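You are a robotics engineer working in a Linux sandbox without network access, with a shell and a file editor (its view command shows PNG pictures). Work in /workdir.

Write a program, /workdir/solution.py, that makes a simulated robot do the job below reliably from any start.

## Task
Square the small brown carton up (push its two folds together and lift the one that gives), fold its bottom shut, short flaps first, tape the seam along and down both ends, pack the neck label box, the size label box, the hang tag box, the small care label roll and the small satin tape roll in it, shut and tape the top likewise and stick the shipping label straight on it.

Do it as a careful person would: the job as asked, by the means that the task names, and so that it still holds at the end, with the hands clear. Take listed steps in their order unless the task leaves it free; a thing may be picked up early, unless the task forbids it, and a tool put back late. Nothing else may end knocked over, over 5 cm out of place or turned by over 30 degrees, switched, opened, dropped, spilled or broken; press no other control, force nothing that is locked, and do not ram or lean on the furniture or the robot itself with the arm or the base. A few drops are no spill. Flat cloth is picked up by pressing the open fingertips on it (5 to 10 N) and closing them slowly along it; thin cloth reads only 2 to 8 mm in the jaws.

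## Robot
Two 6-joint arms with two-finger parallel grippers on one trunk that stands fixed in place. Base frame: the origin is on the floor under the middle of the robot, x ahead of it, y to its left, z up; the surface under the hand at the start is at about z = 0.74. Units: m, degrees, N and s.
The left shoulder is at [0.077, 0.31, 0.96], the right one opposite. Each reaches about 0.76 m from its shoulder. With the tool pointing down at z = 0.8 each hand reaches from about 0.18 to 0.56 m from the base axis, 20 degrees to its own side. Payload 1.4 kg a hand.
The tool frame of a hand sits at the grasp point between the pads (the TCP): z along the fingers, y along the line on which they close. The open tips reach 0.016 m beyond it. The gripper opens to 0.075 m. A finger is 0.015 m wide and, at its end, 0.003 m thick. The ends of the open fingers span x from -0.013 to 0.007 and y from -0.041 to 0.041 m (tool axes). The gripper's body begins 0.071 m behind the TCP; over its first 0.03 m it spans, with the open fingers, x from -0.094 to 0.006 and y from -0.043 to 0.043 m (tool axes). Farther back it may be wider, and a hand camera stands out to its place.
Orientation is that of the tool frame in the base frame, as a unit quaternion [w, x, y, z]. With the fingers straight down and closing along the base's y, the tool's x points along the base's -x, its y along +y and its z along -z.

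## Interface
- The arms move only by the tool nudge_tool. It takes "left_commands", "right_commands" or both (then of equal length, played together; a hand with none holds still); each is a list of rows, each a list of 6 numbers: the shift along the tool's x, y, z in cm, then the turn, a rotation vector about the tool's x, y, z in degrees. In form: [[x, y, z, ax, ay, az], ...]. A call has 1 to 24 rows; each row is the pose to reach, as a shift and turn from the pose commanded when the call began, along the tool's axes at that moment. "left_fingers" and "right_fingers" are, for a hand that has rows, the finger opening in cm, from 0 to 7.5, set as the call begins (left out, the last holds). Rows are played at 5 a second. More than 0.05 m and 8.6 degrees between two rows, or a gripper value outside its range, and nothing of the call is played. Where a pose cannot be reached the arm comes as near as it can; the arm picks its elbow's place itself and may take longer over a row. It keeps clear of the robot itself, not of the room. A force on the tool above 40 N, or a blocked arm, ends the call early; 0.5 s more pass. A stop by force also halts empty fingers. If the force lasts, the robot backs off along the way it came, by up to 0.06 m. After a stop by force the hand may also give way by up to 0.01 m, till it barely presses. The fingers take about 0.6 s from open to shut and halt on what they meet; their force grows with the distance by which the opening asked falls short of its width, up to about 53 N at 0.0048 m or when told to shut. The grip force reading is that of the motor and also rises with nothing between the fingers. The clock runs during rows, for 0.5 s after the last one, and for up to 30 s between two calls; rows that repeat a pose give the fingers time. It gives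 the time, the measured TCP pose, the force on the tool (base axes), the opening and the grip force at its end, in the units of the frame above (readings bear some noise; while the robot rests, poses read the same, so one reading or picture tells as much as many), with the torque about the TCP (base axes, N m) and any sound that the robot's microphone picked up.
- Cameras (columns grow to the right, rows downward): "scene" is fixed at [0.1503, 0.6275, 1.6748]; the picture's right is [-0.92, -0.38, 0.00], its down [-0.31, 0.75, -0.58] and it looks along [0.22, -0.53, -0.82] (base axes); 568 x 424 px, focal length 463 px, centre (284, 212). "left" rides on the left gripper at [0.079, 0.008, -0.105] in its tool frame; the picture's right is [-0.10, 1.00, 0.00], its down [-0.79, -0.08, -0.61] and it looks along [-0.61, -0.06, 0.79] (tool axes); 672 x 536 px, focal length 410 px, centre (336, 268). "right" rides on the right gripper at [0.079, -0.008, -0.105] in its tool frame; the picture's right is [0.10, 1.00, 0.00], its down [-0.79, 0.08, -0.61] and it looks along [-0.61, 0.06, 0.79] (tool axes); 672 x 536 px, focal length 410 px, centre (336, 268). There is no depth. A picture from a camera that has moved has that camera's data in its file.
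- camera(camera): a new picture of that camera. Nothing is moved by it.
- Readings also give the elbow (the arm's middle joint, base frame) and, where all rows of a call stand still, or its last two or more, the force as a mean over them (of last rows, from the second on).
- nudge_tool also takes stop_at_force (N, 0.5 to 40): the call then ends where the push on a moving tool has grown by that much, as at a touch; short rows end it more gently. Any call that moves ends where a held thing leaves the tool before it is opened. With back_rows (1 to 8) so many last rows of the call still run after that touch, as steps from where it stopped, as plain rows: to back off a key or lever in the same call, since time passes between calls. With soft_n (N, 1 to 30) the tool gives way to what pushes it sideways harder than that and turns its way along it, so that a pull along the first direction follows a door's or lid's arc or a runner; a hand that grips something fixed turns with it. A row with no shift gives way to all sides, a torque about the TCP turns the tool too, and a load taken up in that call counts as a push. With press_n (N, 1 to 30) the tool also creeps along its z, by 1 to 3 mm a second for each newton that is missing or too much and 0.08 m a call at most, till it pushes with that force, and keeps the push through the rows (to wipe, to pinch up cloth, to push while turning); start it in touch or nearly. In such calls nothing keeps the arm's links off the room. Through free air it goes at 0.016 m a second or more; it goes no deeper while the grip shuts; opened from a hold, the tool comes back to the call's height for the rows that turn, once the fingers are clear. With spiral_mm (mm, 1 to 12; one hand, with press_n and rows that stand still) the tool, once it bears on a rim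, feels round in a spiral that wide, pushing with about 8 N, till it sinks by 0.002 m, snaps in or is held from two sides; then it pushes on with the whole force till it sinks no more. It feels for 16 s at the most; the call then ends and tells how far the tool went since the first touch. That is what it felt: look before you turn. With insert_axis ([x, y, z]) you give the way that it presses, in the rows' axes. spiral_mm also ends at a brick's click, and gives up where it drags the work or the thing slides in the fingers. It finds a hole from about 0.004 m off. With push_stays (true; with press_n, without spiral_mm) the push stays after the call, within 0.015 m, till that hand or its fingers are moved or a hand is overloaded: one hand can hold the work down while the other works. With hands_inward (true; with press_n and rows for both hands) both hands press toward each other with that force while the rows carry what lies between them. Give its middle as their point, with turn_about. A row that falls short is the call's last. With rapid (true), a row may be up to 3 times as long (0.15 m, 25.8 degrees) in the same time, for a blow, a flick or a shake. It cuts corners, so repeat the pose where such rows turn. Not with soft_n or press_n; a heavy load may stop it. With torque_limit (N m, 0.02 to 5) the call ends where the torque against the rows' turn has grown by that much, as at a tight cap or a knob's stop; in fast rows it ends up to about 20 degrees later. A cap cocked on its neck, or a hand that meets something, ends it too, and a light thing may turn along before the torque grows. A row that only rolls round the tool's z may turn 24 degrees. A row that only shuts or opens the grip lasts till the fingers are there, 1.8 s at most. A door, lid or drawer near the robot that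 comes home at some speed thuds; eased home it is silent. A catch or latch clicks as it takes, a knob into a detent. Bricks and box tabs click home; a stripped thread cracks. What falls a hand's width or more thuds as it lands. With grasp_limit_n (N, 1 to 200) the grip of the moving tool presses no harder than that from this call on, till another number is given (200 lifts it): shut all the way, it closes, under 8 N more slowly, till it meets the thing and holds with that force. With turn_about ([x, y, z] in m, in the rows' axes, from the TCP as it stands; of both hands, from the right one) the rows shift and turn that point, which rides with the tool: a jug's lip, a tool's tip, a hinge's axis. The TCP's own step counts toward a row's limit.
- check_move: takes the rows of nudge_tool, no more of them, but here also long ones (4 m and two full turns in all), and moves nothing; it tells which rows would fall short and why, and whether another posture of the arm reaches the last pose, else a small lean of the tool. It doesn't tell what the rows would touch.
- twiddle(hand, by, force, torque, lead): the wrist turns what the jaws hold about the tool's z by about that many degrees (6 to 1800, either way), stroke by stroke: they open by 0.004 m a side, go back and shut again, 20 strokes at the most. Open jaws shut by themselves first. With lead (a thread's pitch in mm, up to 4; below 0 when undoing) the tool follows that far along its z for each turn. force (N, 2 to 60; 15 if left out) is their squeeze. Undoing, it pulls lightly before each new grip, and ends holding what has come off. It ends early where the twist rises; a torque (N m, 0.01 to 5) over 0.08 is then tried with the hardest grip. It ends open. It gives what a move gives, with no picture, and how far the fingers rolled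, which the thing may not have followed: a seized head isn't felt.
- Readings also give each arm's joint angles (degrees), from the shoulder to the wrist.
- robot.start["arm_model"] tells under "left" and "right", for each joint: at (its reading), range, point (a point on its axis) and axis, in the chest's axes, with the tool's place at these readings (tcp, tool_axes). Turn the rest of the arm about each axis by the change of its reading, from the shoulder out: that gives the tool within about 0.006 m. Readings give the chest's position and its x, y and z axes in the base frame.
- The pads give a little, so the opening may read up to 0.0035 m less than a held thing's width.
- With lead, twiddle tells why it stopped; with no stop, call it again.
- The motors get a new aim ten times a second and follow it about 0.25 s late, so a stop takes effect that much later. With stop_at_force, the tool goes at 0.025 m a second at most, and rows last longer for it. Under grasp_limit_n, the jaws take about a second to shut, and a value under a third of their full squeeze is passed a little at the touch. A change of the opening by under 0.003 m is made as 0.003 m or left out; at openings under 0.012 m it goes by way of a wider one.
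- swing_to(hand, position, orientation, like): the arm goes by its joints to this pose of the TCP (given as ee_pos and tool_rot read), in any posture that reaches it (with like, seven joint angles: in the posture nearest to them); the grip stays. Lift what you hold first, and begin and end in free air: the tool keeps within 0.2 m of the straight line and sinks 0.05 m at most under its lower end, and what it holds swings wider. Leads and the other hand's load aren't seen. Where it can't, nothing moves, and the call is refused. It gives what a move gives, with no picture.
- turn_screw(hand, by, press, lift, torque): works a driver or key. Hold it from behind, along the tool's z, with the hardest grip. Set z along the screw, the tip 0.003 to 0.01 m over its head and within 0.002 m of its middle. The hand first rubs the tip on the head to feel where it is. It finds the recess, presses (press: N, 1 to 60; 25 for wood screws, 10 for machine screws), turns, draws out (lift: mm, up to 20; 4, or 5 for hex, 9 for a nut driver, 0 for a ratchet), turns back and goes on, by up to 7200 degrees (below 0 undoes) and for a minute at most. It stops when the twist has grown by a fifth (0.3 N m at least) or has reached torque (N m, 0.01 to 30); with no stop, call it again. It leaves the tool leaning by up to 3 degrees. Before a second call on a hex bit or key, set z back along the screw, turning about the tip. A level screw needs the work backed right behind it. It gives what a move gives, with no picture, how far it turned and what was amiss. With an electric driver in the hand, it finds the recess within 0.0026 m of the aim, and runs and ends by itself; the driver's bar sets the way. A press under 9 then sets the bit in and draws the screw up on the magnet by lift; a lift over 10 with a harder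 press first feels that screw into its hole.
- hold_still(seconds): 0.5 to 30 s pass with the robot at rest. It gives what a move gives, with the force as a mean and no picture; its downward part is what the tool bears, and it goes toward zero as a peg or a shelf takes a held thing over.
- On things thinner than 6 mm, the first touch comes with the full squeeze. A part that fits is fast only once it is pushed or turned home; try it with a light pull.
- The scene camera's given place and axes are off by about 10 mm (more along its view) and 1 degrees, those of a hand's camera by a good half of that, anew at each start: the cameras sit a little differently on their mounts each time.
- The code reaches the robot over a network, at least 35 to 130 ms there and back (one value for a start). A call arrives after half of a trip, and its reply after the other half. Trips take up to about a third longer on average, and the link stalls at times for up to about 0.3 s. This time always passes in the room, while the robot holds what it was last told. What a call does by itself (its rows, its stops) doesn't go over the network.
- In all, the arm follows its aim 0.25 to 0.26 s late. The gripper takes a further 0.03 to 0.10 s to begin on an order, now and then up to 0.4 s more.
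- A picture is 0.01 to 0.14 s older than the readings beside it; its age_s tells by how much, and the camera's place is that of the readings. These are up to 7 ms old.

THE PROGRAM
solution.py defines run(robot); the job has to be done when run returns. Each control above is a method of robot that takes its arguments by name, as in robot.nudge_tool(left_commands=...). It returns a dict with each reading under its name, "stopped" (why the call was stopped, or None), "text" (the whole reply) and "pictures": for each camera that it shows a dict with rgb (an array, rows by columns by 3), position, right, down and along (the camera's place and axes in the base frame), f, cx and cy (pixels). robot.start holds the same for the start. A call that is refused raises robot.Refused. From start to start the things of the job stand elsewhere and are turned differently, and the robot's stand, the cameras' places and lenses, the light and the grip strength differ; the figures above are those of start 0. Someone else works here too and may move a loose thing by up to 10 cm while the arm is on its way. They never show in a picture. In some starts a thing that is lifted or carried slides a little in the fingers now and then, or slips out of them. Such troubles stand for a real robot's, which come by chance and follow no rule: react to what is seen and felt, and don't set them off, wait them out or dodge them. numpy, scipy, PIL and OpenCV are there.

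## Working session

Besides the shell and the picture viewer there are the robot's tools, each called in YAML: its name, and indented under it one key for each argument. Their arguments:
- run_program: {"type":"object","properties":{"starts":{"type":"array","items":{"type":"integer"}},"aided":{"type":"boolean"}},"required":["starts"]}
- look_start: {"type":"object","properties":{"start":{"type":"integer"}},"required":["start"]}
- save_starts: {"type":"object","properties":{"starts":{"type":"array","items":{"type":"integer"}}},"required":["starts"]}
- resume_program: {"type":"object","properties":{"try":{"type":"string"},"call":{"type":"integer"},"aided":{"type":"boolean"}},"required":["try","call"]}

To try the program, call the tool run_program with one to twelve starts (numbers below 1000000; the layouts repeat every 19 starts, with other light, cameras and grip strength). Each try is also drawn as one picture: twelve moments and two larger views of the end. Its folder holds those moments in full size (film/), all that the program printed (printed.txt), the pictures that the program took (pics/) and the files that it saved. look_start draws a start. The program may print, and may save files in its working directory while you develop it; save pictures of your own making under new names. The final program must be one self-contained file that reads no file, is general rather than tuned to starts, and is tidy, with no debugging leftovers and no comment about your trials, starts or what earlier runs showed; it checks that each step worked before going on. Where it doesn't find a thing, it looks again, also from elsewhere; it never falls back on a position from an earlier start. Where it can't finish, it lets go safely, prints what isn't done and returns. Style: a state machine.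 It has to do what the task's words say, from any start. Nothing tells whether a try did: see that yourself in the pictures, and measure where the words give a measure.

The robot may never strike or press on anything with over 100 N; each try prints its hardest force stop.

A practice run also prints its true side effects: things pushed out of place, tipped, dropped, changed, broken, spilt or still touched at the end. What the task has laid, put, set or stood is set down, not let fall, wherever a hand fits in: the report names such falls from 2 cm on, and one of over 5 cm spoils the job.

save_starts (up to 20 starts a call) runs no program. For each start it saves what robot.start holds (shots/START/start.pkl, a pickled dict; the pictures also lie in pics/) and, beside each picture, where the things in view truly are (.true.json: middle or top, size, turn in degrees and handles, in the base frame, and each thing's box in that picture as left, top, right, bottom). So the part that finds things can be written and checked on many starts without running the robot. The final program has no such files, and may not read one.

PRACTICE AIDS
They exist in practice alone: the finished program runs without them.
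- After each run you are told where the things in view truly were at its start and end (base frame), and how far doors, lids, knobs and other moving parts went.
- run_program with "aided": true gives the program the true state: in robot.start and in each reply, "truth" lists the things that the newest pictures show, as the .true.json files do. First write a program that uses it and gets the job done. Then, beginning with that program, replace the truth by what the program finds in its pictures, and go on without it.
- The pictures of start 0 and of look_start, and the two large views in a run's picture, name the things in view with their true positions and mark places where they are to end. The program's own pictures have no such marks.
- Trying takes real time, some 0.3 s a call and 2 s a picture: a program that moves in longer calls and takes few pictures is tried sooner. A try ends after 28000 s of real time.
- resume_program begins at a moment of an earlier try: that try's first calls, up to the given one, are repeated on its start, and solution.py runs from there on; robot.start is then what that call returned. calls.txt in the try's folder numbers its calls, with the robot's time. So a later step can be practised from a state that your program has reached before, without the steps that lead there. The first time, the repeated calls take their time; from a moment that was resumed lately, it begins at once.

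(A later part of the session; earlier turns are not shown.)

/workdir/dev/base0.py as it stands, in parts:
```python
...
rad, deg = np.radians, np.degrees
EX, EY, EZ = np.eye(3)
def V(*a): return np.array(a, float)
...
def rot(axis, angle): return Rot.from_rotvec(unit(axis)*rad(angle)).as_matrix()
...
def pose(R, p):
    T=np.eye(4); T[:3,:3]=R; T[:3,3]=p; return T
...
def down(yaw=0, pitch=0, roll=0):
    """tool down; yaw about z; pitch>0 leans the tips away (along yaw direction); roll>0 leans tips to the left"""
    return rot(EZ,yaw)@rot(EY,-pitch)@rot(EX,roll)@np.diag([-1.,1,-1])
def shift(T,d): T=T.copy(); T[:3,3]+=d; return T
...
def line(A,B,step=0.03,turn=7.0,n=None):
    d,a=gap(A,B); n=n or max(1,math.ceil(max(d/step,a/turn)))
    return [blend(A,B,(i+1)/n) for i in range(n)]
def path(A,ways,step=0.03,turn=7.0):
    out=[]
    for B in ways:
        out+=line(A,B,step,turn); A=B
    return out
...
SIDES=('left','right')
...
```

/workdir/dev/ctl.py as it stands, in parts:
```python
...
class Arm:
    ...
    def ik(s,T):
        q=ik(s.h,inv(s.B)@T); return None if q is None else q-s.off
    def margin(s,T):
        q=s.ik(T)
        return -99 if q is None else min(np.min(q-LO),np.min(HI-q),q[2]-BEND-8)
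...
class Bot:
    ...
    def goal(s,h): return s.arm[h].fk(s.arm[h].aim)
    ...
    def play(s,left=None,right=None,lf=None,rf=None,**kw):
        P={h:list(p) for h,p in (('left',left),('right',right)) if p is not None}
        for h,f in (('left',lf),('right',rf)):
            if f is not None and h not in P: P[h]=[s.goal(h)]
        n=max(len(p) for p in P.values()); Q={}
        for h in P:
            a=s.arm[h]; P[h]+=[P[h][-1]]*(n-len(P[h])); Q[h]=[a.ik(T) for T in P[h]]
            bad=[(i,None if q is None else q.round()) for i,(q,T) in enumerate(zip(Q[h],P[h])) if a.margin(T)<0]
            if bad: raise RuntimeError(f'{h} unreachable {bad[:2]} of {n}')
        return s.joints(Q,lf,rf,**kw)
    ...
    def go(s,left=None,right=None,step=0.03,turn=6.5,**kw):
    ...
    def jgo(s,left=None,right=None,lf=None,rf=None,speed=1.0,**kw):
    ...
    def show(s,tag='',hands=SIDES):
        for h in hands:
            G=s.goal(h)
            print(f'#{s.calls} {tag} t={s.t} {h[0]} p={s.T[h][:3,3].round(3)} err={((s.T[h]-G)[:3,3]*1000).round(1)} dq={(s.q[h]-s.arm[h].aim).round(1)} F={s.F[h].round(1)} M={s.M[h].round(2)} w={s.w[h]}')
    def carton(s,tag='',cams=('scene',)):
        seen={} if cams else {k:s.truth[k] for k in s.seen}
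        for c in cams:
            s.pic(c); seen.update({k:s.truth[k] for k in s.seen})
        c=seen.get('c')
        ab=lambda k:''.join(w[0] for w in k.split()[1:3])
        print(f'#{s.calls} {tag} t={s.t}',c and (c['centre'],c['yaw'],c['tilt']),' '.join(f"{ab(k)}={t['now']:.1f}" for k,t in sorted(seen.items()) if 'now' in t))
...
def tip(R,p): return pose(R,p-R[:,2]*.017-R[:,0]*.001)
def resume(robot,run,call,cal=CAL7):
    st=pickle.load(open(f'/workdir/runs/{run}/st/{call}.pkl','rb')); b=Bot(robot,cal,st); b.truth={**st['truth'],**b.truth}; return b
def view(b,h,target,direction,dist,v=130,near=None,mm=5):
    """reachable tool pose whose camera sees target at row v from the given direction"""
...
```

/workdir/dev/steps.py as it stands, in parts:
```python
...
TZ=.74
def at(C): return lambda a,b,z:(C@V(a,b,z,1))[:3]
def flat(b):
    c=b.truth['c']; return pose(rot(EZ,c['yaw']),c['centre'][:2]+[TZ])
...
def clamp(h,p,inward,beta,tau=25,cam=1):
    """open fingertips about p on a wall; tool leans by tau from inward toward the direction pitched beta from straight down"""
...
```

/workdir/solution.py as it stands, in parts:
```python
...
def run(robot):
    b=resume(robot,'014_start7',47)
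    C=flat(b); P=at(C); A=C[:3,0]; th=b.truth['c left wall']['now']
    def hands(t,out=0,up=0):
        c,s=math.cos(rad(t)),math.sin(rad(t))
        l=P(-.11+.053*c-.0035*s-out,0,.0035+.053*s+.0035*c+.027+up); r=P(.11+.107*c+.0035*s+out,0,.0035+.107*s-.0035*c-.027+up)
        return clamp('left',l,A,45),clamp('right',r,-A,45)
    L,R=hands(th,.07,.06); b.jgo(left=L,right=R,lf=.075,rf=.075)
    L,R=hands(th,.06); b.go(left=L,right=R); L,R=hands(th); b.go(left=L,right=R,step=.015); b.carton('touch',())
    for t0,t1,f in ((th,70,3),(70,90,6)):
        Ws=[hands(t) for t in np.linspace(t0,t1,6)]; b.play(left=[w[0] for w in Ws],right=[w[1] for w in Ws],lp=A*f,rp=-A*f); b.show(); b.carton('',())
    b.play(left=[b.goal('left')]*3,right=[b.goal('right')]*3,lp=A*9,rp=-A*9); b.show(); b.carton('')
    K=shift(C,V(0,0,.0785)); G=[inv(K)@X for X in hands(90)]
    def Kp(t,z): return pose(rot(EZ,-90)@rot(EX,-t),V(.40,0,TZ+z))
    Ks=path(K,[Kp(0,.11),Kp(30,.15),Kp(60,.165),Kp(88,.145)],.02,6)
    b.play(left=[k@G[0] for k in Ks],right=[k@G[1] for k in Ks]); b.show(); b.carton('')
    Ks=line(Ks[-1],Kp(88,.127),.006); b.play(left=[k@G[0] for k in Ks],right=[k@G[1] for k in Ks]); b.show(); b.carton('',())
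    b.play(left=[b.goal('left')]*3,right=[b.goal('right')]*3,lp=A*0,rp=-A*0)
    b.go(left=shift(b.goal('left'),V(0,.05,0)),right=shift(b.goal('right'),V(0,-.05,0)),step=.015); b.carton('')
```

```bash
cd /workdir; sed -i "s/clamp('left',l,A,45),clamp('right',r,-A,45)/clamp('left',l,A,45,32),clamp('right',r,-A,45,32)/; s/hands(th,.07,.06)/hands(th,.035,.06)/; s/hands(th,.06)/hands(th,.03)/" solution.py; python3 dev/dry.py 014_start7 47 -q 2>&1 | tail -4 | cut -c1-250
cat > tmp/sq.py <<'E'
import sys; sys.path.insert(0,'/workdir/dev')
from geo import *; from steps import *
CZ={h:dict(off=[0]*6,mount=[0]*6,base=[0]*6) for h in SIDES}
a=Arm('left',CZ['left'])
for cam in (1,-1):
 for y in (.1135,.21):
  for tau in (20,32):
   for beta,z in ((45,.81),(-45,.88)):
        T=clamp('left',V(.4,y,z),-EY,beta,tau,cam); print(cam,y,tau,beta,a.ik(T) if a.ik(T) is None else a.ik(T).round())
E
python3 tmp/sq.py
```

```text
  File "/workdir/dev/ctl.py", line 71, in play
    if bad: raise RuntimeError(f'{h} unreachable {bad[:2]} of {n}')
            ^^^^^^^^^^^^^^^^^^^^^^^^^^^^^^^^^^^^^^^^^^^^^^^^^^^^^^^
RuntimeError: left unreachable [(16, array([  6.,  52.,  71.,  88.,  26., -78.]))] of 17
1 0.1135 20 45 [  6.  36. 150. -60.  24. -80.]
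1 0.1135 20 -45 [  4.  53.  77.  87.  18. -81.]
1 0.1135 32 45 [ 12.  28. 155. -58.  41. -77.]
1 0.1135 32 -45 [  7.  56.  65.  95.  28. -80.]
1 0.21 20 45 [ -15.   33.  134.   13.   14. -137.]
1 0.21 20 -45 [ -10.   60.   67.  111.   28. -105.]
1 0.21 32 45 [ -10.   23.  150.  -23.   26. -107.]
1 0.21 32 -45 [ -6.  61.  59. 111.  36. -97.]
-1 0.1135 20 45 [ -1.  52. 130. -46.  19.  88.]
-1 0.1135 20 -45 [-1. 52. 98. 77. 20. 89.]
-1 0.1135 32 45 [  1.  44. 139. -49.  32.  91.]
-1 0.1135 32 -45 [ 1. 52. 89. 84. 32. 91.]
-1 0.21 20 45 [-17.  54. 110.  25.  14.  33.]
-1 0.21 20 -45 [-16.  59.  88.  97.  33.  69.]
-1 0.21 32 45 [-17.  43. 129.  -8.  23.  58.]
-1 0.21 32 -45 [-14.  58.  81.  98.  43.  76.]
```

```bash
cd /workdir; sed -i "s/,45,32)/,50,30)/g; s/Kp(88,/Kp(86,/g; s/V(.40,0,TZ+z)/V(.39,0,TZ+z)/" solution.py; python3 dev/dry.py 014_start7 47 -q 2>&1 | tail -4 | cut -c1-250
```

```text
  File "/workdir/dev/ctl.py", line 71, in play
    if bad: raise RuntimeError(f'{h} unreachable {bad[:2]} of {n}')
            ^^^^^^^^^^^^^^^^^^^^^^^^^^^^^^^^^^^^^^^^^^^^^^^^^^^^^^^
RuntimeError: right unreachable [(2, array([  1.,  51.,  77.,  88.,  29., -88.])), (3, array([ -0.,  52.,  76.,  91.,  30., -91.]))] of 4
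```

```bash
cd /workdir; python3 - <<'E'
s=open('solution.py').read()
s=s.replace("b.go(left=shift(b.goal('left'),V(0,.05,0)),right=shift(b.goal('right'),V(0,-.05,0)),step=.015)","b.go(left=[shift(b.goal('left'),V(0,.015,0)),clamp('left',V(.39,.17,.88),-EY,-20,35)],right=[shift(b.goal('right'),V(0,-.015,0)),clamp('right',V(.39,-.17,.88),EY,-20,35)],step=.015)")
open('solution.py','w').write(s)
s=open('dev/ctl.py').read()
s=s.replace("if a.margin(T)<0]\n","if a.margin(T)<-3]\n")
open('dev/ctl.py','w').write(s)
E
python3 dev/dry.py 014_start7 47 -q 2>&1 | tail -4 | cut -c1-250
```

```text
dry ok, t= 20.2
```

resume_program:
  try: "014_start7"
  call: 47
  aided: true

```text
start 7: the program ran to its end; ended at 100 s after 13 calls; force stops 0; side effects: none; picture: runs/017_start7/film.png
truly, at the start (base frame, m): small brown carton middle [0.335, -0.004, 0.742], turned -87.0 degrees; neck label box middle [0.322, 0.181, 0.757], turned -19.0 degrees; small brown carton inside top [0.29, -0.006, 0.818], turned -87.0 degrees; size label box middle [0.365, 0.431, 0.755], turned -167.0 degrees; hang tag box middle [0.584, 0.002, 0.758], turned -90.0 degrees; small care label roll middle [0.416, 0.265, 0.756], turned -94.0 degrees; small satin tape roll middle [0.654, 0.303, 0.756], turned -13.0 degrees; shipping label middle [0.667, -0.318, 0.815], turned -88.0 degrees; small brown carton front bottom flap middle [0.246, -0.008, 0.742], turned to 0.0 degrees (shut 90.0, open 0.0); small brown carton left bottom flap middle [0.248, 0.027, 0.748], turned to 0.0 degrees (shut 90.0, open 0.0); small brown carton left wall middle [0.333, 0.032, 0.748], turned to 2.0 degrees (shut 90.0, open 0.0); small brown carton back bottom flap middle [0.254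, -0.158, 0.751], turned to 0.0 degrees (shut 90.0, open 0.0); small brown carton back wall middle [0.343, -0.153, 0.751], turned to 178.0 degrees (shut 90.0, open 0.0); small brown carton left top flap middle [0.418, 0.036, 0.748], turned to 0.0 degrees (shut 90.0, open 0.0); small brown carton front top flap middle [0.423, 0.001, 0.742], turned to 0.0 degrees (shut 90.0, open 0.0); small brown carton back top flap middle [0.431, -0.148, 0.751], turned to 0.0 degrees (shut 90.0, open 0.0)
truly, at the end (base frame, m): small brown carton middle [0.391, 0.133, 0.742], turned -83.0 degrees; neck label box middle [0.27, 0.418, 0.757], turned -10.0 degrees; small brown carton inside top [0.347, 0.127, 0.818], turned -83.0 degrees; size label box middle [0.365, 0.431, 0.755], turned -167.0 degrees; hang tag box middle [0.54, 0.329, 0.758], turned -28.0 degrees; small care label roll middle [0.457, 0.421, 0.756], turned -94.0 degrees; small satin tape roll middle [0.654, 0.303, 0.756], turned -13.0 degrees; small brown carton left wall middle [0.385, 0.182, 0.788], turned to 34.4 degrees (shut 90.0, open 0.0); small brown carton left top flap middle [0.469, 0.193, 0.788], turned to 0.0 degrees (shut 90.0, open 0.0); small brown carton left bottom flap middle [0.301, 0.17, 0.788], turned to 0.0 degrees (shut 90.0, open 0.0); small brown carton front top flap middle [0.48, 0.144, 0.742], turned to 0.8 degrees (shut 90.0, open 0.0); small brown carton right wall middle [0.414, -0.039, 0.785], turned to 34.4 degrees (shut 90.0, open 0.0); small brown carton right bottom flap middle [0.33, -0.049, 0.785], turned to 1.0 degrees (shut 90.0, open 0.0); small brown carton front bottom flap middle [0.303, 0.121, 0.742], turned to 0.2 degrees (shut 90.0, open 0.0); small brown carton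 back wall middle [0.408, 0.01, 0.83], turned to 145.6 degrees (shut 90.0, open 0.0); small brown carton back top flap middle [0.496, 0.022, 0.83], turned to 0.0 degrees (shut 90.0, open 0.0)
truly, parts that move: small brown carton front bottom flap turns from 90 (shut) to 0 (open) degrees: 0 at the start, 0 to 0.2 on the way, 0.2 at the end; small brown carton left bottom flap turns from 90 (shut) to 0 (open) degrees: 0 at the start, 0 to 0 on the way, 0 at the end; small brown carton left wall turns from 90 (shut) to 0 (open) degrees: 2 at the start, 2 to 115.2 on the way, 34.4 at the end; small brown carton back bottom flap turns from 90 (shut) to 0 (open) degrees: 0 at the start, 0 to 0 on the way, 0 at the end; small brown carton back wall turns from 90 (shut) to 0 (open) degrees: 178 at the start, 64.8 to 178 on the way, 145.6 at the end; small brown carton left top flap turns from 90 (shut) to 0 (open) degrees: 0 at the start, 0 to 0 on the way, 0 at the end; small brown carton front top flap turns from 90 (shut) to 0 (open) degrees: 0 at the start, 0 to 0.8 on the way, 0.8 at the end; small brown carton back top flap turns from 90 (shut) to 0 (open) degrees: 0 at the start, 0 to 0 on the way, 0 at the end
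#50 touch t=86.5 ([0.41, 0.005, 0.742], -93.0, 0) bb=0.0 bw=123.4 fb=0.1 lb=0.0 lt=0.0 lw=56.6 rb=0.1 rt=0.0 rw=56.6
#51  t=88.3 l p=[0.401 0.114 0.825] err=[-4.9 -3.6  0. ] dq=[ 0.6  0.3  0.6 -1.2 -0.4  0.3] F=[ 2.5 -2.  -7.7] M=[0.09 0.04 0.09] w=0.075
#51  t=88.3 r p=[ 0.382 -0.154  0.813] err=[-9.3  5.8 -6.6] dq=[ 0.7  1.5  0.6 -1.1 -1.1  0.6] F=[ 2.4 -3.1 -7. ] M=[0.08 0.1  0.08] w=0.075
#51  t=88.3 ([0.414, 0.001, 0.749], -90.0, 4) bb=0.0 bw=111.9 fb=0.1 lb=0.0 lt=0.0 lw=68.1 rb=0.1 rt=0.0 rw=68.1
#52  t=90.1 l p=[0.396 0.123 0.829] err=[-10.9 -12.7   1.6] dq=[ 1.6  0.2  0.6 -1.2 -2.   0.9] F=[ 1.5 -2.7 -6.2] M=[ 0.06 -0.03  0.11] w=0.075
#52  t=90.1 r p=[ 0.391 -0.11   0.834] err=[-3.  13.5  6.7] dq=[ 1.   0.9 -0.7 -2.4 -2.9  0.4] F=[-2.  -6.2  6. ] M=[0.17 0.09 0.08] w=0.075
#52  t=90.1 ([0.425, 0.016, 0.784], -84.0, 23) bb=0.0 bw=121.1 fb=0.2 lb=0.0 lt=0.0 lw=58.9 rb=1.4 rt=0.0 rw=58.9
#53  t=91.3 l p=[0.394 0.122 0.83 ] err=[-13.2 -13.9   2.5] dq=[ 1.5  0.   0.6 -0.5 -3.   0.1] F=[-0.1 -1.8 -6.6] M=[0.02 0.   0.2 ] w=0.075
#53  t=91.3 r p=[ 0.392 -0.106  0.837] err=[-1.9 17.1 10. ] dq=[ 1.5  1.1 -0.9 -3.7 -2.8  1.1] F=[-2.5 -5.7  5.8] M=[ 0.14  0.11 -0.02] w=0.075
#54  t=91.3 ([0.425, 0.019, 0.787], -83.0, 24) bb=0.0 bw=123.5 fb=0.2 lb=0.0 lt=0.0 lw=56.6 rb=2.9 rt=0.0 rw=56.6
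#55  t=95.7 l p=[0.397 0.106 0.9  ] err=[ -1.5 -23.9   9.8] dq=[ 2.2 -0.6  0.9 -1.9 -5.6  1.2] F=[-9.1 -3.7  1. ] M=[ 0.11  0.01 -0.02] w=0.075
#55  t=95.7 r p=[ 0.4   -0.102  0.899] err=[ 2.  27.7  8.4] dq=[ 2.5 -0.5  1.  -3.7 -6.   1. ] F=[-10.6   3.5   0.8] M=[-0.16 -0.06  0.06] w=0.075
#56  t=95.7 ([0.393, 0.107, 0.742], -84.0, 0) bb=0.0 bt=0.0 bw=132.8 lb=0.0 lt=0.0 lw=47.2 rb=1.0 rw=47.2
#57  t=97.2 l p=[0.397 0.106 0.884] err=[ -1.7 -23.9  11.5] dq=[ 2.2  0.4 -0.4  0.4 -5.8  0.2] F=[ 0.  -0.7  2.6] M=[ 0.13  0.12 -0.02] w=0.075
#57  t=97.2 r p=[ 0.398 -0.103  0.881] err=[-0.5 27.1  8.8] dq=[ 2.4 -0.1  0.8 -2.4 -6.3  0.7] F=[-2.1  0.4  2.8] M=[-0.19  0.13  0.05] w=0.075
#57  t=97.2 ([0.392, 0.116, 0.742], -84.0, 0) bb=0.0 bt=0.0 bw=140.5 lb=0.0 lt=0.0 lw=39.5 rb=1.0 rw=39.5
#60  t=99.9 ([0.391, 0.133, 0.742], -83.0, 0) bw=145.6 fb=0.2 ft=0.8 lb=0.0 lt=0.0 lw=34.4 rb=1.0 rw=34.4
```

```bash
cd /workdir
cat >> dev/steps.py <<'E'
def best(b,h,options):
    """options: lists of poses; returns the list with the largest joint margin"""
    return max(options,key=lambda Ts:min(b.arm[h].margin(T) for T in Ts))
def stand(b,h='right',x1=.43):
    C=flat(b); P=at(C); th=b.truth['c left wall']['now']; yaw=b.truth['c']['yaw']+90
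    c,s=math.cos(rad(th)),math.sin(rad(th)); a=.15*c-.03; hz=.0053+.15*s; DEEP=.03
    p0=P(a,-.127+DEEP,hz); opts=[]
    for sp in (90,-90):
        R=lambda pitch,y=yaw:down(y,pitch)@rot(EZ,sp)
        Ts=[tip(R(52),p0+V(-.06,0,.04)),tip(R(52),p0+V(-.03,0,0)),tip(R(52),p0),tip(R(52),p0+V(0,0,.02))]
        for t,pitch in ((35,48),(55,35),(75,22),(90,14)):
            z=(.254-DEEP)*math.sin(rad(t))+hz*math.cos(rad(t)); x=np.interp(t,[35,90],[p0[0]+.03,x1])
            Ts.append(tip(R(pitch,yaw*(1-t/90)),V(x,np.interp(t,[35,90],[p0[1],-.02]),TZ+z+.002)))
        opts.append(Ts)
    Ts=best(b,h,opts); print([round(b.arm[h].margin(T)) for T in Ts]); k=h[0]+'f'
    b.jgo(**{h:Ts[0],k:.06}); b.go(**{h:Ts[1:3]}); b.carton('before',())
    b.play(**{h:line(Ts[2],Ts[3],n=4)+[Ts[3]]*2,k:0.}); b.show('pinched',[h]); b.carton('pinched',('left',))
    b.go(**{h:Ts[4:]},step=.02,turn=5); b.carton('up',('left',))
    b.play(**{h:[Ts[-1]]*3,k:.04}); b.go(**{h:shift(Ts[-1],V(-.03,0,.045))@pose(np.eye(3),V(0,0,0))}); b.carton('free',('left','scene'))
E
cat > solution.py <<'E'
import sys; sys.path.insert(0,'/workdir/dev')
from steps import *
def run(robot):
    b=resume(robot,'014_start7',47)
    b.jgo(left=view(b,'left',V(.38,-.03,.86),V(.15,-.9,-.45),.42,v=200),right=tip(down(20,30),V(.36,-.25,.96)))
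    stand(b)
    for k,t in b.truth.items():
        if k[0]=='c' and k in b.seen: print(k,t['centre'] if 'centre' in t else '',t.get('yaw'),t.get('tilt'),t.get('axis'))
E
python3 dev/dry.py 014_start7 47 2>&1 | cut -c1-150 | grep -v '^c '| tail -8
```

```text
                                    ~~~~^^^^^^^^^^^^^^^^^^^^^^^^^^^^^^^^^^^^^^^^^^^^^^^^^^^^^^^^^^^^^
  File "/workdir/dev/ctl.py", line 114, in go
    return s.play(**a,**kw)
           ~~~~~~^^^^^^^^^^
  File "/workdir/dev/ctl.py", line 71, in play
    if bad: raise RuntimeError(f'{h} unreachable {bad[:2]} of {n}')
            ^^^^^^^^^^^^^^^^^^^^^^^^^^^^^^^^^^^^^^^^^^^^^^^^^^^^^^^
RuntimeError: right unreachable [(1, array([ 47.,  45.,  33.,  94.,  99., -44.]))] of 2
```

```bash
cd /workdir; ls; ls dev runs
```

```text
dev
pics
runs
shots
solution.py
start0
tmp
dev:
__pycache__
base0.py
calfit.py
calfit2.py
calfit3.py
ctl.py
dry.py
fitfric.py
geo.py
mont.py
ov.py
steps.py

runs:
002_start0
003_start0
004_start11
005_start7
005_start9
006_start7
007_start7
008_start7
009_start7
010_start7
011_start7
012_start7
013_start7
014_start7
015_start7
016_start7
017_start7
```

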